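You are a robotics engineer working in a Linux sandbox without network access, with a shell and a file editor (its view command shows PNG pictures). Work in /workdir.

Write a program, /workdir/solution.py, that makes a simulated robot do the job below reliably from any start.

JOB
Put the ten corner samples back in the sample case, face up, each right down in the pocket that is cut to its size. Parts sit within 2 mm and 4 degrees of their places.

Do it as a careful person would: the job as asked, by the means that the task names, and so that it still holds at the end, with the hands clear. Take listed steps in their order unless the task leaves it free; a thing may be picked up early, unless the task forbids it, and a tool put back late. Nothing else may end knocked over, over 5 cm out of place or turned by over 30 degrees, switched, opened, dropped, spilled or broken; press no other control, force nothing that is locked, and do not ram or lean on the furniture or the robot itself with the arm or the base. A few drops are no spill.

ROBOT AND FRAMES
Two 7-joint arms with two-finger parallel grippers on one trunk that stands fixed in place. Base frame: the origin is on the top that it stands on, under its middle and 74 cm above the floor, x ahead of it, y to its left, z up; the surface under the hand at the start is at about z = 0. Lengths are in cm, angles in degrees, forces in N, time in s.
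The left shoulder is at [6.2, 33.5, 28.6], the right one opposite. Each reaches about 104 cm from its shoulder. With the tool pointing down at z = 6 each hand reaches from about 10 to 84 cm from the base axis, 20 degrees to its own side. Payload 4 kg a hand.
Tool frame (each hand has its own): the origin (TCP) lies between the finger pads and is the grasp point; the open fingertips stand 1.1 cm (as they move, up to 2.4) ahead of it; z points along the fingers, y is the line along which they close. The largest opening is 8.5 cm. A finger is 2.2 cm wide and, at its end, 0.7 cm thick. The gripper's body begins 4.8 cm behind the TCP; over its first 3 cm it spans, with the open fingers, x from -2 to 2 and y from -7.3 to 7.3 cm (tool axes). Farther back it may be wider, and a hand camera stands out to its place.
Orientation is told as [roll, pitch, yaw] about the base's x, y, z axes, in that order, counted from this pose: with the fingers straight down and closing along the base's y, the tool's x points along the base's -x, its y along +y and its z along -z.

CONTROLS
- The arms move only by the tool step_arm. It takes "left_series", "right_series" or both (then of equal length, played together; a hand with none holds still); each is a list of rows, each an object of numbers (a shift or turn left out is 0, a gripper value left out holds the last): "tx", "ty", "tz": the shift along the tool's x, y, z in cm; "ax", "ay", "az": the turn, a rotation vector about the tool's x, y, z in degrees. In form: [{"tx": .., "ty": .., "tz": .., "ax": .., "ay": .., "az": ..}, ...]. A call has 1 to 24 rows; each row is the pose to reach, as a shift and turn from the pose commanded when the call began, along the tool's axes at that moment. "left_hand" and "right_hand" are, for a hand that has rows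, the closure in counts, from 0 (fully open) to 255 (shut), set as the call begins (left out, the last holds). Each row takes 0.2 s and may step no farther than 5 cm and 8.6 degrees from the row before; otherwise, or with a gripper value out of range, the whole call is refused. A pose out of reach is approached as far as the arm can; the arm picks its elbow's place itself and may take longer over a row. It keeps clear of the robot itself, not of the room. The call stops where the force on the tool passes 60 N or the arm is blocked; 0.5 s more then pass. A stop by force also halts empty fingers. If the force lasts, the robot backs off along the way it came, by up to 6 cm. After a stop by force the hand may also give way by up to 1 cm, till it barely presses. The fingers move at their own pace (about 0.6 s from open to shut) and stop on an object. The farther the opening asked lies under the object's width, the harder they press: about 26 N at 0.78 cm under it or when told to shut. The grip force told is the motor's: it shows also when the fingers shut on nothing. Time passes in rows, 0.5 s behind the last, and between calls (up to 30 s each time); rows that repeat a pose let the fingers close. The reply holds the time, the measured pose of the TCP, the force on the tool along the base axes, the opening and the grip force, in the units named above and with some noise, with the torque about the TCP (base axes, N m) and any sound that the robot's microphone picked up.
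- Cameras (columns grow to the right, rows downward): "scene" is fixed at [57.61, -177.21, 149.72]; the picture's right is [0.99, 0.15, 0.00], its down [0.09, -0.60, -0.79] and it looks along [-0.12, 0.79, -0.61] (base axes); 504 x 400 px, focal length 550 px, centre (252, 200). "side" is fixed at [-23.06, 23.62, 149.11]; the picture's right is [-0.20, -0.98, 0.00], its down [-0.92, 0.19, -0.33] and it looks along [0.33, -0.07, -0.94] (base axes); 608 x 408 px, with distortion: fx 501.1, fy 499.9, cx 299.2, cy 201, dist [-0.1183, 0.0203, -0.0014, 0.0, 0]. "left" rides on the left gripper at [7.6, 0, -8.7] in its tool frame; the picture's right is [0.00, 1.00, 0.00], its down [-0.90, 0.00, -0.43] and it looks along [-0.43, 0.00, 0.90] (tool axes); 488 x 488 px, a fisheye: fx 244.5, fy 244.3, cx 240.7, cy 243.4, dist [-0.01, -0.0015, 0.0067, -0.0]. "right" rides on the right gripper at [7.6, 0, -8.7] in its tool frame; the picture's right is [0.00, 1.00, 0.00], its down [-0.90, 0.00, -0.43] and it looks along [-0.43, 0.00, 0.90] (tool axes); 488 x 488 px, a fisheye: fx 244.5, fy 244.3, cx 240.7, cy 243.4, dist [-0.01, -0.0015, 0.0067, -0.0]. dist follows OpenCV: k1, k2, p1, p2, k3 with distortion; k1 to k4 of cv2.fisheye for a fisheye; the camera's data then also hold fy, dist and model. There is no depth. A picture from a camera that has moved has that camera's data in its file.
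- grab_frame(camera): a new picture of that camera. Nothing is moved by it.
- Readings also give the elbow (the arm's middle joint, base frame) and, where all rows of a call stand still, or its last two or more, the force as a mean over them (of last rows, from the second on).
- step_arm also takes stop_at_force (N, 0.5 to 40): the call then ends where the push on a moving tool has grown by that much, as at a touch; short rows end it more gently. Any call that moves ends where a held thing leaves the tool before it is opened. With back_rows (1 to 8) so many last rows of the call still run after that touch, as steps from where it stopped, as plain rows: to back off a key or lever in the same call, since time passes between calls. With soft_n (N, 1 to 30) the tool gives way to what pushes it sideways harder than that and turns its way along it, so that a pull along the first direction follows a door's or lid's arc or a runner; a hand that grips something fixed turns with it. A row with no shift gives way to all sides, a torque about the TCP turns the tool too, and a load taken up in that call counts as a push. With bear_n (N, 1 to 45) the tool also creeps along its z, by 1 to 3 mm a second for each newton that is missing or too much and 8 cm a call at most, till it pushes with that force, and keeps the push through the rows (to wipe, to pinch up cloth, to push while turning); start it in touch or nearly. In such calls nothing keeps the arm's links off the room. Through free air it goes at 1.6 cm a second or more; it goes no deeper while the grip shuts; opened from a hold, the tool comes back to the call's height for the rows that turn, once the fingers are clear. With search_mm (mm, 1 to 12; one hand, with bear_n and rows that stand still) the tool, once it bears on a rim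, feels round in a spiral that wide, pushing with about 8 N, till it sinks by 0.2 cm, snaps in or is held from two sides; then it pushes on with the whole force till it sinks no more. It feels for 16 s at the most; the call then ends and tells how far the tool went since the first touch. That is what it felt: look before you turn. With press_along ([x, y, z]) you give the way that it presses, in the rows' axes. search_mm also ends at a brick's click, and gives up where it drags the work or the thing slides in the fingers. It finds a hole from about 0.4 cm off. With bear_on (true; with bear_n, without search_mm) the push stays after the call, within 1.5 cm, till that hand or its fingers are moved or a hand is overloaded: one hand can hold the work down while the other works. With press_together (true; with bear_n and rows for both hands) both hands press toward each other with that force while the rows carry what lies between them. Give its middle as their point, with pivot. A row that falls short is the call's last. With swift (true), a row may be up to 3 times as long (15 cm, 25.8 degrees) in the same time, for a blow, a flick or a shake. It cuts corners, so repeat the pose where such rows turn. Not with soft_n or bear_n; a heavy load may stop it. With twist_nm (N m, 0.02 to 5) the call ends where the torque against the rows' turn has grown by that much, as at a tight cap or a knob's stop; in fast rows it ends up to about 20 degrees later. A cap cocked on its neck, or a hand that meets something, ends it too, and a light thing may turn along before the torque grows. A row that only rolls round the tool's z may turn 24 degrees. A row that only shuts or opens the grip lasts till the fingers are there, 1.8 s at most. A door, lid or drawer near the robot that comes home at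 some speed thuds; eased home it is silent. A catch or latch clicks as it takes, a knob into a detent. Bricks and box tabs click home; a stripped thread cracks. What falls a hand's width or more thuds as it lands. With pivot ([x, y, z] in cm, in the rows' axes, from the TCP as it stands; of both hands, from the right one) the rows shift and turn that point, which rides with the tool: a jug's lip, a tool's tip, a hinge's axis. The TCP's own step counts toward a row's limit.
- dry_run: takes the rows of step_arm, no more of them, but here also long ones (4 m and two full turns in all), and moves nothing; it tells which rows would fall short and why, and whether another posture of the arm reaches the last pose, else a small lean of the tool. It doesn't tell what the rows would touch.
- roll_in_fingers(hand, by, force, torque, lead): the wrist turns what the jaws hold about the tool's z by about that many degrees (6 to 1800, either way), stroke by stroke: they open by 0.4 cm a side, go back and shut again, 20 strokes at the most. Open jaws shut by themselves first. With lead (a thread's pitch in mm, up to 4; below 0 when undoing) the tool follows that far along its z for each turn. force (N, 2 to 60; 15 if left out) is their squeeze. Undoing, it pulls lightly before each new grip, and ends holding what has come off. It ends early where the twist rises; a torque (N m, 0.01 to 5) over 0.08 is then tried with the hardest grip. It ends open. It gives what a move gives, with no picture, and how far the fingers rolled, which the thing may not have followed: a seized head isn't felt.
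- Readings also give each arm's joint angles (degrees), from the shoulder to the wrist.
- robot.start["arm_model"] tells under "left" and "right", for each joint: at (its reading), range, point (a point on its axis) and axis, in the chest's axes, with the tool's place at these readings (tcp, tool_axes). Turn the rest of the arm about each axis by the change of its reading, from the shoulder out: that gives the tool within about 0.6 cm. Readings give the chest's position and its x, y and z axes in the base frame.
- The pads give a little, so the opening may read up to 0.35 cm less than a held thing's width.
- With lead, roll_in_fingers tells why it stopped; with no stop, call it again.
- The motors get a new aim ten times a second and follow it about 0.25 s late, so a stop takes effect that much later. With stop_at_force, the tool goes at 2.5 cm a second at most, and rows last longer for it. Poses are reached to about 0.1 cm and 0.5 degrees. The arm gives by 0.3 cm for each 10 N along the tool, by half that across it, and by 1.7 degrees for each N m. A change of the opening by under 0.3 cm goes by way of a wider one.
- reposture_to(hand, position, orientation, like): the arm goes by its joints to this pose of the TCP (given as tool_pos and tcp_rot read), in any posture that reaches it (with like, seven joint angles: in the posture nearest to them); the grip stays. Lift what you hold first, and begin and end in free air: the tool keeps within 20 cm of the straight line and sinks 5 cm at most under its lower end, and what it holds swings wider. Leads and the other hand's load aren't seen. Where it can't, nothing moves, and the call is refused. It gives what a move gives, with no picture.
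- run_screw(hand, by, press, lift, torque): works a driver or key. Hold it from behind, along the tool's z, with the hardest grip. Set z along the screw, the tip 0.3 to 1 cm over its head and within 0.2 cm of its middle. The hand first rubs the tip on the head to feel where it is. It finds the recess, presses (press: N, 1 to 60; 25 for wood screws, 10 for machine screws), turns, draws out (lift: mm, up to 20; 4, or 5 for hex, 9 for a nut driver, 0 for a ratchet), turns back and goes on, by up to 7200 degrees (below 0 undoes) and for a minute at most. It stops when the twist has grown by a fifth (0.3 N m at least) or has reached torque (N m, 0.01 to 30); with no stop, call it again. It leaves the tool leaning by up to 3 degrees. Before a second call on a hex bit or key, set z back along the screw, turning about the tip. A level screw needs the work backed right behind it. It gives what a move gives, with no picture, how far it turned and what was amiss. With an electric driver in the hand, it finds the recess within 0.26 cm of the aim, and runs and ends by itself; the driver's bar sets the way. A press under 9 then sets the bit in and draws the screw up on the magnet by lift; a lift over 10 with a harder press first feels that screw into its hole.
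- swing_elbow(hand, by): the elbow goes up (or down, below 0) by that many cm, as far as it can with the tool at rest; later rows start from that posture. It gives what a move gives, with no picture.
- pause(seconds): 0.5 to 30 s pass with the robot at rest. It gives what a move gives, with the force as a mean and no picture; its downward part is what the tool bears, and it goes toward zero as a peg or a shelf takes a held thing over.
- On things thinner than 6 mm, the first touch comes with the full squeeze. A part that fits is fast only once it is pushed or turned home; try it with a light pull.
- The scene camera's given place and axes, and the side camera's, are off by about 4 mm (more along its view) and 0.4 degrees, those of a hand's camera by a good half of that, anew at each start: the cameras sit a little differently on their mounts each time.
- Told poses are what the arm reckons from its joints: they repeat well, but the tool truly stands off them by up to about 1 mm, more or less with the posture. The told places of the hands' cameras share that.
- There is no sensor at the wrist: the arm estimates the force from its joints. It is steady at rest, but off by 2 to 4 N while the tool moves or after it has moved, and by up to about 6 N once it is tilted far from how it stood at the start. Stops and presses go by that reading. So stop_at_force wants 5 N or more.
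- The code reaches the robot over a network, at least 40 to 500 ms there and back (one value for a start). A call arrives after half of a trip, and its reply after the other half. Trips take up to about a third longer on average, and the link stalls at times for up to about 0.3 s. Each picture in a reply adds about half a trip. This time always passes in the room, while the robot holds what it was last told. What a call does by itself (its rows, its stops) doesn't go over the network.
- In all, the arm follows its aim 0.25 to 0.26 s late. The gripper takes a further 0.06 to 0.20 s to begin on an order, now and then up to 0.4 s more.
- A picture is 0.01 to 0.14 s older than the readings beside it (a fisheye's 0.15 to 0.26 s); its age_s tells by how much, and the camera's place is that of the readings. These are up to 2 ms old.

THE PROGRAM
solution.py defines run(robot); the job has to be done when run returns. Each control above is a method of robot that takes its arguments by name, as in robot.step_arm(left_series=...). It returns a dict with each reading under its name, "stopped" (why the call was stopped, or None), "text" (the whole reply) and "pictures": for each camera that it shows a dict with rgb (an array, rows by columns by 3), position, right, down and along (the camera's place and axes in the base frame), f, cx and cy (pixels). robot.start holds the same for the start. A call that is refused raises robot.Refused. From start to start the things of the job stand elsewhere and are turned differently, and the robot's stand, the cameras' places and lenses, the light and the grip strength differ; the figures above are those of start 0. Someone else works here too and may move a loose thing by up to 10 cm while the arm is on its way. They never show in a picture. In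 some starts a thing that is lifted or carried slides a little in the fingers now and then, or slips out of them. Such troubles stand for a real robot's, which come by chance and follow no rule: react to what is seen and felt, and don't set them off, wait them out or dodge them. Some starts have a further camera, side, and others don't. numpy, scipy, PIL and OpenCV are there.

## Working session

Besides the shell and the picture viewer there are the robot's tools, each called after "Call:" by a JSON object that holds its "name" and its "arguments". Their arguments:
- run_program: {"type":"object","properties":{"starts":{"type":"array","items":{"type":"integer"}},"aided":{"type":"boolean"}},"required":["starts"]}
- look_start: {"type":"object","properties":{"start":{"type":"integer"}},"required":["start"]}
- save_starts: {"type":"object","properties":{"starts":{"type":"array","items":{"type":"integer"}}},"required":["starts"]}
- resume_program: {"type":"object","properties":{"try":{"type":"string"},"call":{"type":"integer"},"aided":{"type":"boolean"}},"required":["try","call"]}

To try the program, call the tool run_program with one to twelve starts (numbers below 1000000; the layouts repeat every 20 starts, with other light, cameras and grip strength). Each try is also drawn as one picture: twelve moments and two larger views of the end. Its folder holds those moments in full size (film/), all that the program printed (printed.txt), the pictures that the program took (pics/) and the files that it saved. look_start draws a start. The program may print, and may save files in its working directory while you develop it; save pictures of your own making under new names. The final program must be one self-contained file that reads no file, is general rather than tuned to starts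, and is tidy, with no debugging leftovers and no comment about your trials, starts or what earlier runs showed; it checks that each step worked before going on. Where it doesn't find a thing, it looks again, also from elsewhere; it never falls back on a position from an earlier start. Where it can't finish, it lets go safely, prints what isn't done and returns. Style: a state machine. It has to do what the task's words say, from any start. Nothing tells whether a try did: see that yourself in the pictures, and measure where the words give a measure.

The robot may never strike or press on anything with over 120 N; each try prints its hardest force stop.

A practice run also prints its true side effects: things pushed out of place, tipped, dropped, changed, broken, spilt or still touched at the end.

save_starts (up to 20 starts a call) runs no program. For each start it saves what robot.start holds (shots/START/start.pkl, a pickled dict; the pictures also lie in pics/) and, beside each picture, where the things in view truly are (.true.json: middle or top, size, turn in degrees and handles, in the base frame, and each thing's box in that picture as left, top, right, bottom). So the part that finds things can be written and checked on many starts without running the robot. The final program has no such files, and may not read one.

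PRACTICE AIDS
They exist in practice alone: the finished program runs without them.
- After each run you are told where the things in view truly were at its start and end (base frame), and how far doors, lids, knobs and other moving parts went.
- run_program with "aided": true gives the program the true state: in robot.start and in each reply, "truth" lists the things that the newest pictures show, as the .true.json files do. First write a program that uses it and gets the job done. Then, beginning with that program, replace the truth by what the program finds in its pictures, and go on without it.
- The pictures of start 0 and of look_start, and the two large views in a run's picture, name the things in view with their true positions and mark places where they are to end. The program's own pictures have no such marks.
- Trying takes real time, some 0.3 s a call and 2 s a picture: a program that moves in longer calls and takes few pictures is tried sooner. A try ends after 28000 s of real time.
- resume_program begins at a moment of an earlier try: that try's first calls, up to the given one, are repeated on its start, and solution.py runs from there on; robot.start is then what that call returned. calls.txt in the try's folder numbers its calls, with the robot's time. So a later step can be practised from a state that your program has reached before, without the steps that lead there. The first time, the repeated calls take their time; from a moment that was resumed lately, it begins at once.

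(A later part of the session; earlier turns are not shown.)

```bash
cd /workdir && cat src/e_plan.py; cat dev.py ed.py sm.py off.py
```

```text
# ---------------------------------------------------------------------------- room for the hand

TIP_HEIGHT = 0.7     # of the fingertips over a held sample's foot, so that they clear the pocket's rim
CARRY_HEIGHT = 5.2   # of a held sample's foot: just over the samples in the case
TRAVEL_HEIGHT = 7.5  # of the TCP, at the least
APPROACH = 4.5       # the last stretch to a grip, which is felt for

Box = namedtuple("Box", "pose low high")
Grip = namedtuple("Grip", "cost tool opening")  # with the tool's pose in the sample's frame


def sample_boxes(sample, pose):
    return [Box(pose, (0, 0, 0), (*size, sample.height))
            for size in ((sample.length, sample.width), (sample.width, sample.length))]


def furniture_boxes(board, case, leaflet, arms):
    table = Box(np.eye(4), (-200, -200, -50), (200, 200, 0))
    camera_post = Box(np.eye(4), (-15, -5, 0), (2.5, 5, 18))
    return [table, camera_post,
            Box(leaflet, (0, -LEAFLET_HALF - 1, 0), (15, LEAFLET_HALF + 1, LEAFLET_HEIGHT)),
            Box(board, np.negative((*BOARD_HALF, 1)), (*BOARD_HALF, BOARD_TOP)),
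            Box(case, np.negative((*CASE_HALF, 1)), (*CASE_HALF, POCKET_RIM)),
            *(Box(make_pose(arm.shoulder), (-5, -5, -30), (5, 5, 5)) for arm in arms)]


def hand_points(opening):
    """Points on the fingers, and with a margin around the gripper, its camera and the wrist."""
    half, tip = opening / 2, fingertip(opening)
    finger = np.r_[lattice((-1.1, 0, 1.1), half + np.array([0, 0.75]), tip - np.arange(0, 3.6, 0.7)),
                   lattice((-2, 2), half + np.array([0.5, 2]), [tip - 3.8])]
    return np.r_[finger, finger * (1, -1, 1),
                 lattice((-3, 0, 3), (-8, -4, 0, 4, 8), (-4.5, -9)),
                 lattice((6, 11), (-3.5, 0, 3.5), (-7.5, -14)),
                 lattice((-5, 0, 5), (-5, 0, 5), (-14, -20, -26, -32))]


def clearance(points, boxes):
    """The least distance from these points to these boxes; below 0 if one is inside."""
    least = np.inf
    for pose, low, high in boxes:
        local = apply(inv(pose), points)
        beyond = np.maximum(low - local, local - high)
        least = min(least, (norm(np.maximum(beyond, 0), axis=1) + np.minimum(beyond.max(1), 0)).min())
    return least


def grip_pose(sample, leg=0, facing=0, along=1.9, lean=0):
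    """The tool's pose on a sample, across one leg and this far along it from the other."""
    place = (sample.width + along, sample.width / 2)[::1 - 2 * leg]
    height = TIP_HEIGHT + 1.1 * abs(np.sin(np.radians(lean)))
    return (tool_pose((*place, height), 90 * leg + facing) @ make_pose(turn=(0, lean, 0))
            @ make_pose((0, 0, -fingertip(sample.width))))


def squared(sample, held):
    """A sample's pose in the tool's frame once the pads have centred its leg and turned it their way."""
    across = held[:3, abs(held[1, :2]).argmax()]
    pads = make_pose((0, 0, fingertip(sample.width)))
    pose = pads @ make_pose(turn=np.degrees(np.cross(across, (0, np.sign(across[1]), 0)))) @ inv(pads) @ held
    pose[1, 3] = -np.sign(across[1]) * sample.width / 2
    return pose


def possible_grips(arm, sample, pose, boxes):
    """The grips that this arm has room for. Best is upright, near the corner, with the camera facing it."""
    boxes = boxes + sample_boxes(sample, pose)
    for leg, facing, along, lean in itertools.product((0, 1), (0, 180), (1.9, 2.7, 3.5), range(-36, 37, 6)):
        tool = grip_pose(sample, leg, facing, along, lean)
        strain = max(arm.strain(pose @ tool), arm.strain(pose @ raised(tool, APPROACH)))
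        for spare in (2.5, 1.6, 0.9) if np.isfinite(strain) else ():
            room = clearance(apply(pose @ tool, hand_points(sample.width + spare)), boxes)
            if room > 0:
                cost = facing / 180 + 0.4 * along + 0.05 * abs(lean) - 0.3 * spare + 5 * max(0, 0.5 - room)
                yield Grip(cost + strain, tool, sample.width + spare)


def grips_for(arm, grips, goal):
    """Those grips with which the arm can put the sample at goal, the best first."""
    rated = [grip._replace(cost=grip.cost + arm.strain(goal @ grip.tool)) for grip in grips]
    return sorted((grip for grip in rated if np.isfinite(grip.cost)), key=lambda grip: grip.cost)


def free_spots(sample, near, board, boxes):
    """Poses at which the sample can lie flat with room around it, the nearest first."""
    places = np.r_[lattice((-9, -4.5, 0, 4.5, 9), (-37, -33, -29, -25, 25, 29, 33, 37), [BOARD_TOP]),
                   lattice((-9, 0, 9), (-54, 54), [0])]
    outline = outline_points(sample.outline(2.0), 1.0)[0] + (0, 0, 0.5)
    for place in sorted(apply(board, places), key=lambda place: norm(place - near)):
        for yaw in range(0, 360, 30):
            spot = level_pose(place, yaw) @ make_pose(sample.middle * (-1, -1, 0))
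            if clearance(apply(spot, np.r_[outline, [sample.middle]]), boxes) > 0.45:
                yield spot




# ======================= dev logging
import pickle as _pk, time as _tm, traceback as _tb
_L=open('log.txt','w'); _T={}; _S=[]; _J=[None]; _clk=[0]
np.set_printoptions(precision=2,suppress=True,linewidth=200)
def _log(*a): print('%6.1f'%_clk[0],*a,file=_L,flush=True)
class _Rob:
    def __init__(s,r): s.r=r; s.start=r.start; s.Refused=r.Refused; s.note(r.start)
    def note(s,r):
        for t in r.get('truth') or []: _T[t['name'].replace(' corner sample','')]=t
        _clk[0]=r.get('clock',_clk[0])
    def __getattr__(s,n):
        def f(**k):
            r=getattr(s.r,n)(**k)
            if n=='grab_frame': s.note(r)
            _clk[0]=r.get('clock',_clk[0])
            if n=='dry_run': _log('   dry',r['text'][:260])
            elif r.get('stopped'): _log('   STOP',r['stopped'][:90])
            for key in r:
                if 'sound' in key or 'heard' in key or 'since the first' in key: _log('   ',key,r[key])
            return r
        return f
def _err(sm,p):
    t=_T.get(sm.name)
    if not t: return np.r_[apply(p,sm.middle),yaw_of(p),tilt_of(p)]
    L=sm.length
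    return np.r_[apply(p,(L/2,L/2,sm.height/2))-t['centre'],wrap(np.degrees(np.arctan2(p[1,0],p[0,0]))-t['yaw']),tilt_of(p),t['tilt']]
def _wrap(cls,name,after):
    f=getattr(cls,name)
    def g(s,*a,**k):
        r=f(s,*a,**k); after(s,r,*a,**k); return r
    setattr(cls,name,g)
_st=['']
def _state(name):
    f=getattr(Job,name)
    def g(s):
        _J[0]=s;_st[0]=name;_log(name.upper(),s.sample and s.sample.name,s.arm.side)
        if _clk[0]>1100: raise KeyboardInterrupt
        try: return f(s)
        except Exception as e: _log('!!!',type(e).__name__,e); raise
    setattr(Job,name,g)
for _s in State:
    if _s is not State.END: _state(_s.name.lower())
def _look(a,v,*_):
    j=_J[0];v.no=len(_S)
    _S.append(dict(tag=_st[0],name=j.sample and j.sample.name,side=a.side,pic={k:x for k,x in v.picture.items() if k!='rgb'},truth=dict(_T),pose=a.pose,width=a.opening,mount=a.mount,board=j.board,case=j.case,leaflet=j.leaflet,held=j.held,places={k.name:p for k,p in j.places.items()},seated=[k.name for k in j.seated],clock=_clk[0]))
_wrap(Arm,'look',_look)
def _step(a,r,poses,**k):
    j=_J[0];x=''
    if _st[0]=='insert' and j.held is not None:
        e=inv(j.seat)@a.pose@j.held;m=j.sample.middle*(1,1,0);x='in seat %s %s'%(apply(e,m)-m,turn_of(e))
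    g=gap(a.pose,poses[-1])
    _log('   step',len(poses),*['%s=%s'%i for i in k.items()],a.pose[:3,3].round(1),'off %.2f %.2f'%g,'F',a.reading('wrist_force'),'w',a.opening,x or np.round(a.reading('joint angles')).astype(int))
_wrap(Arm,'step',_step)
def _td(a,r,*_):
    j=_J[0]
    if _st[0]=='check': _log('  touch',j.sample.name,'%.2f'%(a.pose[2,3]-j.seat[2,3]-j.sample.height-fingertip(0)),a.reading('wrist_force'))
_wrap(Arm,'touch_down',_td)
def _tr(j,r):
    j.arm.look(j.board);t=_T.get(j.sample.name)
    if t: _log('  truth',j.sample.name,t['foot_top_z'],t['tilt'],t['yaw'],'seat-true',_err(j.sample,j.seat)[:3],_T['sample case']['centre'])
_wrap(Job,'insert',_tr)
_wrap(Job,'pick',lambda j,r:j.arm.look(j.board))
_wrap(Arm,'line_up',lambda a,r,*_:a.look(_J[0].board))
_fs=fit_sample;_ms=measure_sample;_q=[0]
def fit_sample(views,sm,b,*a,**k):
    r=_fs(views,sm,b,*a,**k)
    if not _q[0]:
        d=inv(b.frame)@r.pose@inv(b.pose)@b.frame
        _log('  fit',sm.name,[v.no for v in views],'%.2f'%r.score,'err',_err(sm,r.pose),'chg',d[:3,3],turn_of(d))
    return r
def measure_sample(views,sm,*a):
    _q[0]=1;r=_ms(views,sm,*a);_q[0]=0
    _log('  meas',sm.name,[v.no for v in views],'%.2f'%r.score,'err',_err(sm,r.pose));return r
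_fc=fit_case
def fit_case(v,*a):
    r=_fc(v,*a)
    if _st[0]!='calibrate': _log('  case',v.no,r[0][:3,3],'%.2f'%yaw_of(r[0]),r[1])
    return r
_wrap(Job,'likeliest',lambda j,r,v,sm:r.score>.4 and _log('  spot',sm.name,v.no,'%.2f'%r.score,_err(sm,r.pose)))
_wrap(Job,'plan',lambda j,r:_log('  grip cost %.2f yaw %d lean %d open %.1f'%(j.grip.cost,round(tool_yaw(j.grip.tool)),round(tilt_of(j.grip.tool@FINGERS_DOWN)),j.grip.opening-j.sample.width),j.grip.tool[:3,3],'spot',None if j.spot is None else j.spot[:3,3]))
_wrap(Job,'calibrate',lambda j,r:_log('  cal',j.case[:2,3],'%.2f'%yaw_of(j.case),'leaflet',j.leaflet[:2,3],_T.get('sample case leaflet',{}).get('centre'),*[np.r_[a.mount[:3,3],turn_of(a.mount)] for a in j.arms]))
_run=run
_print=print
def print(*a,**k):
    if k or 'pockets' in a[0]: _print(*a,**k)
def run(robot):
    try: _run(_Rob(robot))
    except KeyboardInterrupt: pass
    except Exception: _log(_tb.format_exc()); raise
    finally: _pk.dump(_S,open('meta.pkl','wb')); _log('cpu',_tm.process_time())
def sub(f,a,b):
    f='/workdir/'+(f if '.' in f else {'a':'src/a_base.py','b':'src/b_view.py','c':'src/c_part.py','d':'src/d_arm.py','e':'src/e_plan.py','f':'src/f_job.py'}[f])
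    s=open(f).read()
    if isinstance(a,tuple):
        assert s.count(a[0])==1,(f,a[0],s.count(a[0])); i=s.index(a[0]); j=s.index(a[1],i+1) if a[1] else len(s); s=s[:i]+b+s[j:]
    else:
        assert s.count(a)==1,(f,a,s.count(a)); s=s.replace(a,b)
    open(f,'w').write(s)
import sys,re,glob
for d in sorted(glob.glob('/workdir/runs/'+sys.argv[1]+'*')):
    print('==',d.split('/')[-1]);cur=''
    for l in open(d+'/log.txt'):
        p=l.split()
        if len(p)<2: continue
        if p[1]=='MEASURE':
            if cur: print(cur)
            cur='%4d %s %s'%(float(p[0]),p[2][:6].ljust(6),p[3][0]);first=1
        elif p[1]=='meas' and first: cur+=' m'+re.search(r'\] (\S+)',l)[1];first=0
        elif p[1]=='grip': cur+=' g%s/%s'%(p[5],p[7])+('' if 'None' in l else ' RELAY')
        elif 'stop_at_force=6' in l and 'in seat' in l: cur+=' z'+re.search(r'in seat \[(.*?)\]',l)[1].split()[2]
        elif 'since the first' in l: cur+=' S'+l[l.index('['):].strip().replace(' ','')
        elif p[1]=='truth': cur+=' T'+re.search(r'\[.*?\] \d+',l)[0].replace(', ',',')
        elif p[1]=='touch': cur+=' '+p[3]
        elif p[1]=='!!!': cur+=' !'+' '.join(p[3:])[:70]
        elif p[1] in('REVIEW','cpu'): cur+=' '+' '.join(p[:3])
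    print(cur)
import pickle,glob,os,sys,time
for f in sorted(glob.glob('/workdir/src/*.py')): exec(compile(open(f).read(),f,'exec'))
np.set_printoptions(precision=2,suppress=True,linewidth=160)
class FA:
    def __init__(s): s.mount=np.eye(4); s.tint=np.array([.06,-.14])
def mkview(s,arm):
    arm.pose=s['pose'];arm.opening=s['width'];return View(s['pic'],arm,level_pose((*s['truth']['cream work board']['centre'][:2],0),0))
BY={s.name:s for s in SAMPLES}
def tile(ims,n):
    ims=list(ims)+[np.zeros_like(ims[0])]*(-len(ims)%n)
    return np.vstack([np.hstack(ims[i:i+n]) for i in range(0,len(ims),n)])
def save(name,im): cv2.imwrite('/workdir/v/'+name+'.png',np.clip(im,0,255).astype(np.uint8)[...,::-1])
def board_tint(V,case):
    P=apply(case,lattice(np.linspace(-15,15,16),[-21,-20,-19,19,20,21],[BOARD_TOP]));T=[]
    for v in V:
        px=v.project(P);T.append(tone_of(read(v.rgb,px))[read(v.clear,px)>.99,1:])
    return np.median(np.concatenate(T),0)
def load(f):
    S=pickle.load(open(f,'rb'));A={}
    c=f+'.cal'
    if os.path.exists(c):
        for side,(m,t) in pickle.load(open(c,'rb')).items(): A[side]=FA();A[side].mount=m;A[side].tint=t
        return S,A
    for side in('left','right'):
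        a=A[side]=FA();V=[mkview(s,a) for s in S if s['tag']=='cal' and s['side']==side]
        case,sc=spot_case(V[0])
        for _ in range(2): case,a.mount=fit_mount(V,[fit_case(v,case,SAMPLES)[0] for v in V])
        a.tint=board_tint(V,case); print(f,side,case[:2,3],round(yaw_of(case),2),a.mount[:3,3],turn_of(a.mount),a.tint)
    pickle.dump({k:(a.mount,a.tint) for k,a in A.items()},open(c,'wb'))
    return S,A

def tpose(s,n):
    t=s['truth'][n];L=t['size'][0]
    return level_pose(t['centre'],t['yaw'])@make_pose((-L/2,-L/2,-BY[n].height/2))
def perr(s,n,p):
    t=s['truth'][n];L=t['size'][0]
    return np.r_[apply(p,(L/2,L/2,BY[n].height/2))-t['centre'],wrap(np.degrees(np.arctan2(p[1,0],p[0,0]))-t['yaw']),tilt_of(p)-t['tilt']]
def crop(v,sm,p,k=2,half=80,E=None):
    c=v.project(apply(p,(sm.length/2.3,sm.length/2.3,1)));M=np.array([[k,0,k*(half-c[0])],[0,k,k*(half-c[1])]])
    im=cv2.warpAffine(v.rgb*(.6+.4*v.clear[...,None]),M,(int(2*half*k),)*2,flags=cv2.INTER_CUBIC)
    for q in v.project(apply(p,outline_in(v,sm,p)[0])): cv2.circle(im,tuple(np.round(M@[*q,1]).astype(int)),1,(0,255,255),-1)
    if E is not None:
        for q in E.pixels: cv2.circle(im,tuple(np.round(M@[*q,1]).astype(int)),0,(255,0,255),-1)
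    return im

class Run:
    def __init__(s,d):
        s.d=d if d.startswith('runs') else 'runs/'+d; s.S=pickle.load(open(s.d+'/meta.pkl','rb'))
        F=[f for f in glob.glob(s.d+'/pics/*.png') if not os.path.basename(f).startswith('000_')]
        s.F=sorted(F,key=lambda f:int(os.path.basename(f).split('_')[0]))
    def view(s,i,arm=None):
        m=s.S[i];a=arm or FA()
        if arm is None: a.mount=[x for x in s.S if x['side']==m['side']][-1]['mount']
        a.pose=m['pose'];a.opening=m['width'];assert m['side'] in s.F[i]
        v=View(dict(m['pic'],rgb=cv2.imread(s.F[i])[...,::-1]),a,m['board']);v.no=i;return v
```

```bash
cd /workdir && cat src/f_job.py
```

```text
# ---------------------------------------------------------------------------- the job

GOOD_SPOT = 0.5  # the least scores that count as seeing a sample
GOOD_FIT = 0.5
SURE_FIT = 0.8
MAX_SETBACKS = 8  # for each sample

PARKED_HAND = (36, 46, 24)  # with y to its own side
PARKED_JOINTS = [-22, 7, 0, 112, 0, 61, 90]

# Where the hands look from, in the board's frame: (x, y to the hand's own side).
LOOKOUTS = ((-14, 24), (9, 36), (-12, 44), (0, 6), (9, 52), (-22, 10))


class State(Enum):
    FIND_CASE = auto()
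    CALIBRATE = auto()
    CHOOSE = auto()
    SEARCH = auto()
    MEASURE = auto()
    PLAN = auto()
    PICK = auto()
    CARRY = auto()
    INSERT = auto()
    CHECK = auto()
    SET_DOWN = auto()
    RECOVER = auto()
    REVIEW = auto()
    FINISH = auto()
    END = auto()


class Job:
    """The state machine. Each state is the method of its name, which returns the next state."""

    def __init__(self, robot):
        self.robot = robot
        self.arms = [Arm(robot, "right"), Arm(robot, "left")]
        self.arm = self.arms[1]  # the one at work; the other is parked
        self.board = self.case = self.leaflet = None
        self.places = {}  # each sample's pose, as last seen
        self.seated = set()
        self.setbacks = Counter()
        self.false_leads = []
        self.sample = None  # the one being worked on
        self.views = []
        self.grip = None
        self.spot = None  # where it is to be put down for a better grip, if anywhere
        self.held = None  # its pose in the tool's frame, while it is in the fingers

    def run(self):
        state = State.FIND_CASE
        while state is not State.END:
            try:
                state = getattr(self, state.name.lower())()
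            except (Setback, self.robot.Refused) as trouble:
                print(f"{state.name}: {trouble}")
                self.setbacks[self.sample] += 1
                state = State.RECOVER if self.setbacks[self.sample] <= MAX_SETBACKS + 3 else State.END
        missing = [sample.name for sample in SAMPLES if sample not in self.seated]
        print("Not in their pockets: " + ", ".join(missing) if missing else "All samples are in their pockets.")

    # ------------------------------------------------------------------------ states

    def find_case(self):
        views = []
        for lookout, arm in itertools.product((None, (35, 15, 32), (35, 40, 32)), self.arms):
            if lookout:
                arm.follow(arm.route([arm.brought_to(arm.pose, np.multiply(lookout, (1, arm.sign, 1)))]))
            views.append(arm.look(None))
            rough, score = spot_case(views[-1])
            if score > 0.3:
                self.board = self.case = rough
                self.leaflet = spot_leaflet([arm.look(rough) for arm in self.arms], rough)
                return State.CALIBRATE
        raise Setback("the case is not to be seen")

    def calibrate(self):
        for arm in self.arms:
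            self.use(arm)
            views = []
            for y, z, twist in ((0, 13, 80), (8, 10, 0), (-8, 10, 0), (0, 13, -80)):
                over = arm.upright(apply(self.case, (2, y, z)), arm.sign * twist)
                views.append(self.look_from(over @ make_pose((-CAMERA[0], 0, 0))))
            case = spot_case(views[0])[0]
            for _ in range(2):
                case, arm.mount = fit_mount(views, [fit_case(view, case, SAMPLES)[0] for view in views])
            if min(len(pocket_edges(view, case, SAMPLES, 1).points) for view in views) < 150:
                raise Setback("the pictures of the case disagree")
            self.case = case
        self.board = self.case
        return State.SEARCH

    def search(self):
        """Look around till every sample whose place is not known has been seen."""
        wanted = [sample for sample in self.to_do() if sample not in self.places]
        lookouts = [(arm, apply(self.board, (x, arm.sign * y, 21)))
                    for some in (LOOKOUTS[:3], LOOKOUTS[3:])
                    for arm in sorted(self.arms, key=lambda arm: arm is not self.arm) for x, y in some]
        if self.sample:
            lookouts.insert(0, (self.arm, at_height(self.arm.pose[:2, 3], 21)))
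        best = {}
        for count, (arm, position) in enumerate(lookouts, 1):
            self.use(arm)
            view = self.look_from(arm.upright(position, -100 * arm.sign))
            for sample in wanted:
                sighting = self.likeliest(view, sample)
                if sample not in best or sighting.score > best[sample].score:
                    best[sample] = sighting
                    self.places[sample] = sighting.pose
            if min(score for score, _ in best.values()) > GOOD_SPOT and (self.sample or count >= 6):
                break
        return State.CHOOSE

    def choose(self):
        """Take the next sample of the leaflet, or one that lies on the case, and the arm for it."""
        if not self.to_do():
            return State.REVIEW
        if any(sample not in self.places for sample in self.to_do()):
            return State.SEARCH
        self.sample = max(self.to_do(), key=lambda sample: self.on_case(self.middle_of(sample)))

        def effort(arm):
            grips = grips_for(arm, self.grips_of(arm), self.seat)
            distance = norm(self.middle_of(self.sample) - arm.shoulder)
            return min([grip.cost for grip in grips] + [3]) + 0.03 * distance

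        self.use(min(self.arms, key=effort))
        return State.MEASURE

    def measure(self):
        """Fit the sample's pose, and its neighbours', from two sides."""
        sample, middle = self.sample, self.middle_of(self.sample)
        self.arm.set_fingers(FULL_OPENING)
        over = self.arm.upright(at_height(middle[:2], 10), -100 * self.arm.sign)
        self.views = [self.look_from(over @ make_pose(shift)) for shift in ((-7, -4, 0), (-2, 4, 0))]
        if not self.refit(sample, GOOD_FIT):
            self.false_leads.append((sample, middle))
            del self.places[sample]
            raise Setback(f"the {sample.name} sample is not where it seemed to be")
        for other in self.to_do():
            if other is not sample and norm(self.middle_of(other) - self.middle_of(sample)) < 14:
                self.refit(other, SURE_FIT)
        if norm((self.middle_of(sample) - middle)[:2]) > 4:
            raise Setback(f"the {sample.name} sample has moved")
        return State.PLAN

    def plan(self):
        """Find a grip that takes the sample to its pocket, or else to a spot where it is easier to grip."""
        arm, sample, pose = self.arm, self.sample, self.places[self.sample]
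        grips = sorted(self.grips_of(arm), key=lambda grip: grip.cost)
        direct = [(grip, self.seat, None) for grip in grips_for(arm, grips, self.seat)[:15]]
        by_a_spot = ((grip, spot, spot) for grip in grips[:15]
                     for spot in itertools.islice(self.spots(grip.tool), 1))
        for grip, goal, spot in itertools.chain(direct, by_a_spot):
            above = raised(grip.tool, APPROACH)
            if arm.can_visit([pose @ above, pose @ grip.tool, pose @ above, goal @ above, goal @ grip.tool]):
                self.grip, self.spot = grip, spot
                return State.PICK
        raise Setback(f"there is no way to grip the {sample.name} sample")

    def pick(self):
        arm, sample, grip = self.arm, self.sample, self.grip
        self.travel(self.places[sample] @ raised(grip.tool, APPROACH))
        self.confirm_place()
        arm.set_fingers(grip.opening)
        way = [self.places[sample] @ raised(grip.tool, height) for height in (APPROACH - 1, 0)]
        if not arm.follow(way, 0.4, stop_at_force=8):
            raise Setback(f"the fingers met something beside the {sample.name} sample")
        self.confirm_place()
        arm.set_fingers(0)
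        if abs(arm.opening - sample.width) > 0.15:
            raise Setback(f"the fingers did not close on the {sample.name} sample")
        pose = self.places[sample]
        self.held = inv(arm.pose) @ pose
        height = max(CARRY_HEIGHT, pose[2, 3] + 1.5)
        lifted = level_pose((*pose[:2, 3], height), yaw_of(pose)) @ inv(self.held)
        arm.follow([raised(arm.pose, 1.5), arm.within_reach(lifted)], 1.0)
        self.check_hold()
        return State.CARRY if self.spot is None else State.SET_DOWN

    def carry(self):
        """Bring the sample beside its pocket, from where the camera sees them both."""
        hover, pocket = self.above_seat(CARRY_HEIGHT - POCKET_FLOOR), apply(self.seat, self.sample.middle)
        camera, ahead = apply(hover, CAMERA), hover[:3, 2]
        aim = camera + ahead * (pocket - camera)[2] / ahead[2]
        view = self.look_from(make_pose(pocket - aim) @ hover)
        self.measure_hold(view)
        self.measure_pocket(view)
        return State.INSERT

    def insert(self):
        """Lower the sample till it touches; if that is on the rim, feel for the pocket."""
        arm = self.arm
        self.travel(self.above_seat(CARRY_HEIGHT - POCKET_FLOOR))
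        arm.follow([self.above_seat(1.1)], 0.5, stop_at_force=8)
        arm.line_up(arm.pose[:3, 3] - self.offset_from_seat() + (0, 0, 1.1))
        arm.touch_down(1.7)
        self.check_hold()
        if self.offset_from_seat()[2] > 0.35:
            arm.step([arm.pose] * 3, bear_n=8, search_mm=3)
            self.check_hold()
        if self.offset_from_seat()[2] > 0.35:
            raise Setback(f"the {self.sample.name} sample does not go into its pocket")
        self.let_go()
        return State.CHECK

    def check(self):
        """Press on the sample's corner and on both its ends, and feel whether all three are right down."""
        arm, sample = self.arm, self.sample
        arm.set_fingers(0)
        ridge, end = max(0.5, sample.ridge), sample.length - 1
        yaw, heights = tool_yaw(arm.pose), []
        for place in ((end, ridge), (ridge, ridge), (ridge, end)):
            touch = tool_pose(apply(self.seat, (*place, sample.height + fingertip(0))), yaw)
            arm.follow([raised(arm.pose, max(0, (touch - arm.pose)[2, 3] + 1.2)), raised(touch, 1.2)], 1.2)
            arm.touch_down(1.8, 0.2)
            heights.append((arm.pose - touch)[2, 3])
        arm.rise(2)
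        if np.ptp(heights) > 0.22 or abs(np.mean(heights)) > 0.28:
            raise Setback(f"the {sample.name} sample is not right down in its pocket")
        self.seated.add(sample)
        return State.CHOOSE

    def set_down(self):
        """Put the sample on a free spot, to be gripped anew."""
        self.travel(raised(self.spot, CARRY_HEIGHT) @ inv(self.held))
        self.arm.follow([raised(self.spot, -0.6) @ inv(self.held)], 0.3, stop_at_force=6)
        self.check_hold()
        self.let_go()
        self.setbacks[self.sample] += 0.5
        return State.CHOOSE

    def recover(self):
        arm, sample = self.arm, self.sample
        arm.step([arm.pose])
        if sample is None:
            return State.FIND_CASE
        if self.held is not None and arm.opening > sample.width / 2:
            self.spot = next(self.spots(inv(self.held)), self.places[sample])
            return State.SET_DOWN
        if self.held is not None:
            self.held = None
            del self.places[sample]
        elif arm.reading("grip_force") > 5:
            arm.set_fingers(min(arm.opening + 0.6, FULL_OPENING))
        arm.rise(max(0, 10 - arm.pose[2, 3]))
        return State.CHOOSE

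    def review(self):
        return State.FINISH

    def finish(self):
        self.park()
        return State.END

    # ------------------------------------------------------------------------ what is known

    def to_do(self):
        return [sample for sample in SAMPLES
                if sample not in self.seated and self.setbacks[sample] < MAX_SETBACKS]

    @property
    def seat(self):
        return self.case @ SEATS[self.sample]

    def above_seat(self, height):
        """The tool's pose that holds the sample this high over its pocket's floor."""
        return raised(self.seat, height) @ inv(self.held)

    def offset_from_seat(self):
        foot = self.sample.middle * (1, 1, 0)
        return apply(self.arm.pose @ self.held, foot) - apply(self.seat, foot)

    def middle_of(self, sample):
        return apply(self.places[sample], sample.middle)

    def on_case(self, position):
        return (abs(apply(inv(self.case), position)[:2]) < CASE_HALF).all()

    def furniture(self):
        return furniture_boxes(self.board, self.case, self.leaflet, self.arms)

    def obstacles(self):
        return self.furniture() + [box for sample, pose in self.places.items() if sample is not self.sample
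                                   for box in sample_boxes(sample, pose)]

    def grips_of(self, arm):
        return possible_grips(arm, self.sample, self.places[self.sample], self.obstacles())

    def spots(self, tool):
        """Free spots where the sample can be put with this grip, and then be taken with the best."""
        return (spot for spot in free_spots(self.sample, self.arm.pose[:3, 3], self.board, self.obstacles())
                if self.arm.strain(spot @ tool) == self.arm.strain(spot @ grip_pose(self.sample)) == 0
                and self.room([spot @ raised(tool, APPROACH)]) > 2)

    # ------------------------------------------------------------------------ looking

    def look_from(self, pose):
        """A picture from this pose, or from as near it as there is room and reach for."""
        arm = self.arm
        back = make_pose(unit((arm.shoulder - pose[:3, 3]) * (1, 1, 0)))
        for _ in range(25):
            if self.room([arm.within_reach(pose)]) > 1:
                break
            pose = back @ pose
        self.travel(arm.within_reach(pose))
        return arm.look(self.board)

    def likeliest(self, view, sample):
        """The best sighting of the sample in this picture, with doubt on places that are taken or misled before."""
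        doubtful = [place for other, place in self.false_leads if other is sample]
        doubtful += [self.middle_of(other) for other in self.places
                     if other in self.seated or (sample.name == "silver" and other is not sample)] * 2
        heights = (2.0, 4.5) if self.sample else (2.0,)
        sightings = [Sighting(score - 0.2 * sum(norm((apply(pose, sample.middle) - place)[:2]) < 3 for place in doubtful), pose)
                     for height in heights
                     for score, pose in spot_sample(view, sample, self.leaflet, at_height(view.camera[:2, 3], height), 28, 4)]
        return max(sightings, key=lambda sighting: sighting.score)

    def refit(self, sample, least):
        middle = self.middle_of(sample)
        heights = (3.6, 5.0) if self.on_case(middle) else (2.0,)
        score, pose = max((measure_sample(self.views, sample, self.leaflet, at_height(middle[:2], height))
                           for height in heights), key=lambda sighting: sighting.score)
        if score > least:
            self.places[sample] = pose
        return score > least

    def confirm_place(self):
        """See that the sample still lies where it was measured, and refine that."""
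        sample, view = self.sample, self.arm.look(self.board)
        self.views.append(view)
        pose = fit_sample(self.views, sample, lying_near(sample, self.places[sample])).pose
        if fit_sample([view], sample, Belief(pose, (0.05, 0.05, 0.05, 0.5, 0.5, 0.5), pose)).score < 0.4:
            raise Setback(f"the {sample.name} sample has moved")
        self.places[sample] = pose

    def measure_hold(self, view):
        """Fit how the sample sits in the fingers, which leave it free to slide and tip along their pads."""
        self.check_hold()
        tool = self.arm.pose
        belief = Belief(tool @ squared(self.sample, self.held), (0.3, 0.04, 0.15, 0.5, 3, 0.25), tool @ make_pose((0, 0, 2)))
        score, pose = fit_sample([view], self.sample, belief)
        if score < 0.3:
            raise Setback(f"the {self.sample.name} sample sits badly in the fingers")
        self.held = inv(tool) @ pose

    def measure_pocket(self, view):
        empty = [sample for sample in SAMPLES if sample not in self.seated]
        hidden = cv2.dilate(view.cover(self.arm.pose @ self.held, self.sample.legs()), disc(3))
        for looked_anew in (False, True):
            rough = spot_case(view)[0] if looked_anew else self.case
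            case = fit_case(view, flat(rough), empty, hidden)[0]
            if len(pocket_edges(view, case, [self.sample], 1, hidden).points) >= 25:
                self.case = case
                self.places.update({sample: case @ SEATS[sample] for sample in self.seated})
                return
        raise Setback(f"the {self.sample.name} sample's pocket is not to be seen")

    def is_seated(self, views, sample):
        seat = self.case @ SEATS[sample]
        score, pose = fit_sample(views, sample, lying_near(sample, seat))
        corners = apply(inv(seat) @ pose, at_height(sample.outline(), 0))
        return score > 0.4 and corners[:, 2].max() < 0.4

    # ------------------------------------------------------------------------ moving

    def use(self, arm):
        if arm is not self.arm:
            self.park()
            self.arm = arm

    def park(self):
        arm = self.arm
        self.travel(arm.upright(np.multiply(PARKED_HAND, (1, arm.sign, 1)), -90 * arm.sign))
        arm.take_posture(PARKED_JOINTS)

    def room(self, poses):
        """How far the hand, with what it holds, stays from the furniture at these poses."""
        points = hand_points(self.arm.opening)
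        if self.held is not None:
            points = np.r_[points, apply(self.held, np.concatenate(self.sample.legs()))]
        return clearance(np.concatenate([apply(pose, points) for pose in poses]), self.furniture())

    def travel(self, goal):
        """Go to goal over the samples. If need be, turn on the way where there is more room."""
        arm = self.arm
        ends = [raised(end, max(0, TRAVEL_HEIGHT - end[2, 3])) for end in (arm.pose, goal)]
        roomy = [arm.brought_to(end, np.r_[np.clip(end[0, 3], 24, self.board[0, 3] + 7), end[1:3, 3]])
                 for end in ends]
        ways = arm.route(ends + [goal]), arm.route([ends[0], *roomy, ends[1], goal])
        arrived = arm.follow(max(ways, key=lambda way: min(self.room(way), 1)))
        if self.held is not None:
            self.check_hold()
        if not (arrived and arm.is_at(goal)):
            raise Setback(f"the {arm.side} arm did not get through")

    def check_hold(self):
        if abs(self.arm.opening - self.sample.width) > 0.3:
            raise Setback(f"the {self.sample.name} sample has slipped")

    def let_go(self):
        arm = self.arm
        self.places[self.sample], self.held = arm.pose @ self.held, None
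        arm.set_fingers(self.sample.width + 0.6)
        arm.rise(APPROACH)


def run(robot):
    Job(robot).run()
```

```bash
cd /workdir && python sm.py 009 | cut -c1-200
```

```text
== 009_start1
  98 red    l m0.90 g0/0 z-0.06 T[1.9,3.9] 0 -0.02 -0.02 -0.02
 158 gilt   r m0.99 g90/0 !the gilt sample has slipped
 181 gilt   r m0.90 g0/0 z0.15 T[1.9,4.0] 0 0.04 0.03 0.05
 232 white  r m0.91 g0/0 z0.45 S[0.0,0.01,-0.16] T[1.9,3.7] 0 -0.05 -0.05 -0.05
 290 walnut l m0.94 g0/0 z0.04 T[1.9,3.9] 0 -0.03 -0.01 -0.00
 348 blue   r m0.89 g90/0 z0.01 T[1.9,3.6] 0 -0.00 0.01 -0.00
 406 black  l m0.70 g0/0 !the black sample has moved
 423 black  l m0.76 !the black sample has moved
 437 black  l m0.77 g0/0 !the black sample has slipped
 471 black  l m0.77 g0/0 z0.43 S[-0.11,0.12,0.01] T[1.9,4.0] 0 -0.01 0.00 0.01
 532 green  l m0.98 g0/0 z0.53 S[0.0,-0.01,-0.46] T[1.9,4.0] 0 -0.01 -0.01 -0.02
 610 oak    r m0.89 g90/0 z0.34 T[1.9,3.6] 0 -0.02 -0.04 -0.00
 674 cherry r m1.00 g90/24 z-0.03 T[1.9,4.0] 0 -0.03 -0.03 -0.04
 733 silver r m0.79 g0/6 z0.19 T[1.9,3.7] 0 -0.12 -0.11 -0.11 786.6 REVIEW silver 791.4 cpu 75.136262226
== 009_start15
 114 red    l m0.79 g0/0 z-0.02 T[1.9,3.9] 0 -0.03 -0.03 -0.02
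 181 gilt   r m0.99 g0/0 z0.04 T[1.9,4.0] 0 -0.01 0.02 0.02
 238 white  r m0.92 g90/0 z-0.05 T[1.9,3.7] 0 -0.07 -0.09 -0.09
 307 walnut l m0.80 g0/0 z0.13 T[1.9,3.9] 0 -0.05 -0.08 -0.06
 369 blue   r m0.88 g90/0 z-0.02 T[1.9,3.6] 0 -0.00 -0.00 -0.00
 436 black  r m0.80 g0/0 z0.14 T[1.9,4.0] 0 -0.00 -0.02 -0.00
 490 green  l m0.81 g180/0 z0.07 T[1.9,4.0] 0 -0.05 -0.05 -0.07
 547 oak    r m0.77 g0/0 !the oak sample has slipped
 575 oak    r m0.84 g0/0 z0.06 T[1.9,3.6] 0 -0.01 -0.01 -0.01
 628 cherry r m0.84 g180/12 RELAY
 663 cherry r m0.87 g90/0 z-0.07 T[1.9,4.0] 0 0.58 -0.00 0.01 !the cherry sample is not right down in its pocket
 725 cherry r m0.83 g90/0 z-0.09 T[1.9,4.0] 0 0.67 -0.04 -0.05 !the cherry sample is not right down in its pocket
 776 cherry r m0.81 g90/0 !the fingers met something beside the cherry sample
 794 cherry r m0.85 g90/0 z-0.07 T[1.9,4.0] 0 0.54 -0.00 -0.00 !the cherry sample is not right down in its pocket
 845 cherry r m0.81 g90/0 !the fingers met something beside the cherry sample
 863 cherry r m0.83 g90/0 z0.4 S[0.04,-0.03,-0.51] T[1.9,4.0] 0 0.60 0.01 0.00 !the cherry sample is not right down in its pocket
 914 cherry r m0.83 g0/6 z0.32 T[1.9,4.0] 0 0.90 -0.06 -0.04 !the cherry sample is not right down in its pocket
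 964 cherry r m0.86 g90/0 z-0.07 T[1.9,4.0] 0 0.66 0.01 0.01 !the cherry sample is not right down in its pocket
1014 silver r m0.92 g90/0 z0.52 S[-0.06,0.14,-0.38] T[1.9,3.7] 0 -0.07 -0.06 -0.06 1080.7 REVIEW silver 1088.8 cpu 93.731197726
== 009_start2
  98 red    l m0.75 g0/0 z0.11 T[1.9,3.9] 0 -0.05 -0.04 -0.03
 159 gilt   r m0.99 g0/0 z-0.02 T[1.9,4.0] 0 0.01 0.03 0.02
 220 white  r m0.90 g90/0 z0.02 T[1.9,3.7] 0 -0.08 -0.08 -0.08
 288 walnut l m0.92 g0/0 z0.32 T[1.9,3.9] 0 -0.05 -0.03 -0.04
 350 blue   r m0.98 g90/0 z0.01 T[1.9,3.6] 0 -0.02 -0.02 -0.03
 419 black  l m0.75 g0/0 z0.06 T[1.9,4.0] 0 -0.03 -0.03 -0.04
 481 green  l m0.94 g0/0 z0.58 S[0.05,0.03,-0.51] T[1.9,4.0] 0 -0.04 -0.06 -0.06
 565 oak    r m0.87 g90/0 !the oak sample has slipped
 601 oak    r m0.87 g90/0 z-0.01 T[1.9,3.6] 0 -0.06 -0.06 -0.05
 666 cherry r m0.98 g0/0 !the cherry sample has slipped
 703 cherry r m0.92 g0/6 z0.36 S[-0.05,-0.13,-0.42] T[1.9,4.0] 0 -0.02 -0.05 -0.04
 770 silver l m0.81 g0/12 z-0.09 T[1.9,3.7] 0 -0.09 -0.12 -0.11 828.8 REVIEW silver 834.1 cpu 64.713366681
== 009_start7
 157 red    l m0.87 g0/0 !the red sample has moved
 175 red    l m0.66 !the red sample has moved
 191 red    l m0.88 g0/0 z0.07 T[1.9,3.9] 0 0.07 0.06 0.07
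 253 gilt   r m0.99 g0/0 z0.06 T[1.9,4.0] 0 0.02 0.03 0.06
 314 white  r m0.99 g0/0 z-0. T[1.9,3.7] 0 -0.02 0.00 0.00
 368 walnut r m0.92 g0/0 z0.97 S[-0.18,-0.04,-0.71] T[1.9,4.4] 3 0.08 0.14 0.49 !the walnut sample is not right down in its pocket
 427 walnut r m0.83 g90/0 z0.01 T[1.9,3.9] 0 0.05 0.07 0.06
 484 blue   r m0.80 g0/0 z0.17 T[1.9,3.6] 0 0.03 0.05 0.04
 546 black  l m0.69 g0/0 z0.42 S[-0.1,0.13,-0.04] T[1.9,4.0] 0 -0.03 -0.03 -0.04
 620 green  l m0.84 g0/0 z0.12 T[1.9,4.0] 0 0.01 0.04 0.01
 695 oak    r m0.80 g90/0 !the oak sample has slipped
 731 oak    r m0.98 g90/0 z-0.03 T[1.9,3.6] 0 0.04 0.06 0.04
 794 cherry r m0.97 g0/0 z-0.1 T[1.9,4.0] 0 -0.02 0.01 -0.00
 847 silver r m0.78 !the silver sample has moved
 867 silver l m0.88 g-90/30 RELAY
 901 silver l m0.89 g0/0 z0.35 S[-0.12,0.03,-0.02] !the silver sample does not go into its pocket
 970 silver l m0.75 g0/0 z0.41 S[0.27,0.41,-0.29] T[1.9,3.7] 0 -0.06 -0.05 -0.05 1042.9 REVIEW silver 1050.5 cpu 99.590596539
```

```bash
cd /workdir && awk '$1>690 && $1<735' runs/009_start15/log.txt | cut -c1-210
```

```text
 691.8    step 6 [ 36.  -33.    8.4] off 0.04 0.45 F [-2.4, -1.3, -0.7] w 1.4 [-10  23 -12 130  10  28 124]
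 691.8   fit cherry [99] 0.94 err [ 0.03  0.01 -0.12  0.12  0.74  1.  ] chg [-0.07  0.01  0.01] [ 0.04  0.57 -0.12]
 691.8   case 99 [ 37.51 -18.02  -0.  ] -0.01 90
 691.8 INSERT cherry right
 693.8    step 5 [ 32.5 -27.    8.3] off 0.06 0.23 F [-1.0, 0.3, 1.0] w 1.4 in seat [ 0.04 -0.    3.26] [0.   0.03 0.23]
 695.6    step 6 stop_at_force=8 [ 32.6 -27.    6.2] off 0.07 0.23 F [-1.7, -0.8, -0.2] w 1.4 in seat [-0.06  0.05  1.11] [0.   0.03 0.23]
 696.7    step 2 [ 32.5 -26.9   6.2] off 0.07 0.00 F [-2.5, -0.8, -0.8] w 1.4 in seat [-0.03 -0.05  1.09] [0.   0.03 0.23]
 697.7    step 2 [ 32.6 -27.    6.2] off 0.05 0.00 F [-2.8, -0.2, -1.1] w 1.4 in seat [-0.01  0.04  1.09] [0.   0.03 0.23]
 700.7    STOP stopped in row 11 (right hand): the force on the tool changed by as much as was asked; the
 700.7    step 13 stop_at_force=6 [ 32.5 -27.    5. ] off 0.56 0.45 F [-1.5, -0.7, -0.1] w 1.4 in seat [ 0.05  0.   -0.07] [ 0.    0.23 -0.17]
 701.9    step 1 right_hand=194 [ 32.5 -27.    5. ] off 0.01 0.00 F [-1.4, -0.5, -0.5] w 1.99 [  6  27  -8 138  13  15 108]
 703.8    step 6 [ 32.5 -27.    9.5] off 0.07 0.14 F [-0.3, -1.6, -1.1] w 1.99 [  2  19 -14 135  10  26 112]
 703.8   truth cherry [1.9, 4.0] 0 -135.0 seat-true [ 0.11 -0.04 -0.07] [37.5, -18.0, 1.8]
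 703.8 CHECK cherry right
 705.3    step 1 right_hand=255 [ 32.5 -27.    9.5] off 0.03 0.14 F [0.2, -1.1, -1.4] w 0.0 [  2  19 -14 135  10  26 112]
 709.8    step 8 [ 26.7 -28.9   7.6] off 0.06 0.33 F [-2.5, -1.4, 0.3] w 0.0 [-41  51 -85 145  68  56  40]
 711.5    step 10 stop_at_force=6 [ 26.9 -28.8   7. ] off 1.15 0.41 F [-1.5, -0.8, -0.1] w 0.0 [-40  55 -86 145  71  60  37]
 711.5   touch cherry 0.58 [-1.5, -0.8, -0.1]
 713.5    step 7 [ 30.7 -24.9   7.5] off 0.08 0.25 F [-2.5, -0.8, 0.4] w 0.0 [-33  56 -84 137  69  62  38]
 715.8    STOP stopped in row 8 (right hand): the force on the tool changed by as much as was asked; the 
 715.8    step 10 stop_at_force=6 [ 30.7 -24.9   6.4] off 0.66 0.10 F [-2.0, -0.9, 2.4] w 0.0 [-32  57 -81 138  71  61  36]
 715.8   touch cherry -0.00 [-2.0, -0.9, 2.4]
 718.0    step 8 [ 34.7 -28.9   7.6] off 0.04 0.32 F [-1.4, -0.9, -0.9] w 0.0 [-42  58 -83 132  68  64  52]
 720.4    STOP stopped in row 9 (right hand): the force on the tool changed by as much as was asked; the 
 720.4    step 10 stop_at_force=6 [ 34.8 -28.8   6.4] off 0.64 0.10 F [-0.2, -0.7, 1.2] w 0.0 [-41  59 -81 132  71  64  50]
 720.4   touch cherry 0.01 [-0.2, -0.7, 1.2]
 721.7    step 3 [ 34.7 -28.9   8.4] off 0.08 0.51 F [-2.0, -0.4, -1.1] w 0.0 [-42  57 -85 131  67  65  53]
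 721.7 !!! Setback the cherry sample is not right down in its pocket
 721.7 RECOVER cherry right
 722.5    step 1 [ 34.7 -28.9   8.3] off 0.02 0.00 F [-1.9, -0.3, -1.1] w 0.0 [-42  57 -85 131  67  65  53]
 723.8    step 1 right_hand=237 [ 34.7 -28.9   8.3] off 0.00 0.00 F [-2.4, -0.3, -0.6] w 0.59 [-42  57 -85 131  67  65  53]
 725.0    step 3 [ 34.8 -28.9  10. ] off 0.07 0.10 F [-2.7, -0.8, -0.8] w 0.59 [-44  56 -87 130  64  67  55]
 725.0 CHOOSE cherry right
 725.0 MEASURE cherry right
 727.2    step 1 right_hand=0 [ 34.8 -28.9  10. ] off 0.04 0.10 F [-2.3, -0.2, -0.2] w 8.5 [-44  56 -87 130  64  67  55]
 729.2    step 7 [ 29.6 -35.6  10. ] off 0.06 0.36 F [-1.0, -0.5, 0.6] w 8.5 [-61  51 -90 139  63  62  41]
 731.2    step 6 [ 35.1 -27.8  10. ] off 0.09 0.20 F [-1.2, -0.2, -0.4] w 8.5 [-41  52 -83 129  62  62  34]
 731.2   meas cherry [102, 103] 0.83 err [ 0.03 -0.03  0.03 -0.25  1.43  0.  ]
 731.2   meas cherry [102, 103] 0.83 err [ 0.03 -0.03  0.03 -0.25  1.31  0.  ]
 731.2 PLAN cherry right
 731.2    dry every row is in reach
 731.2   grip cost 1.90 yaw 90 lean 0 open 0.9 [0.7 3.3 3.1] spot None
 731.2 PICK cherry right
```

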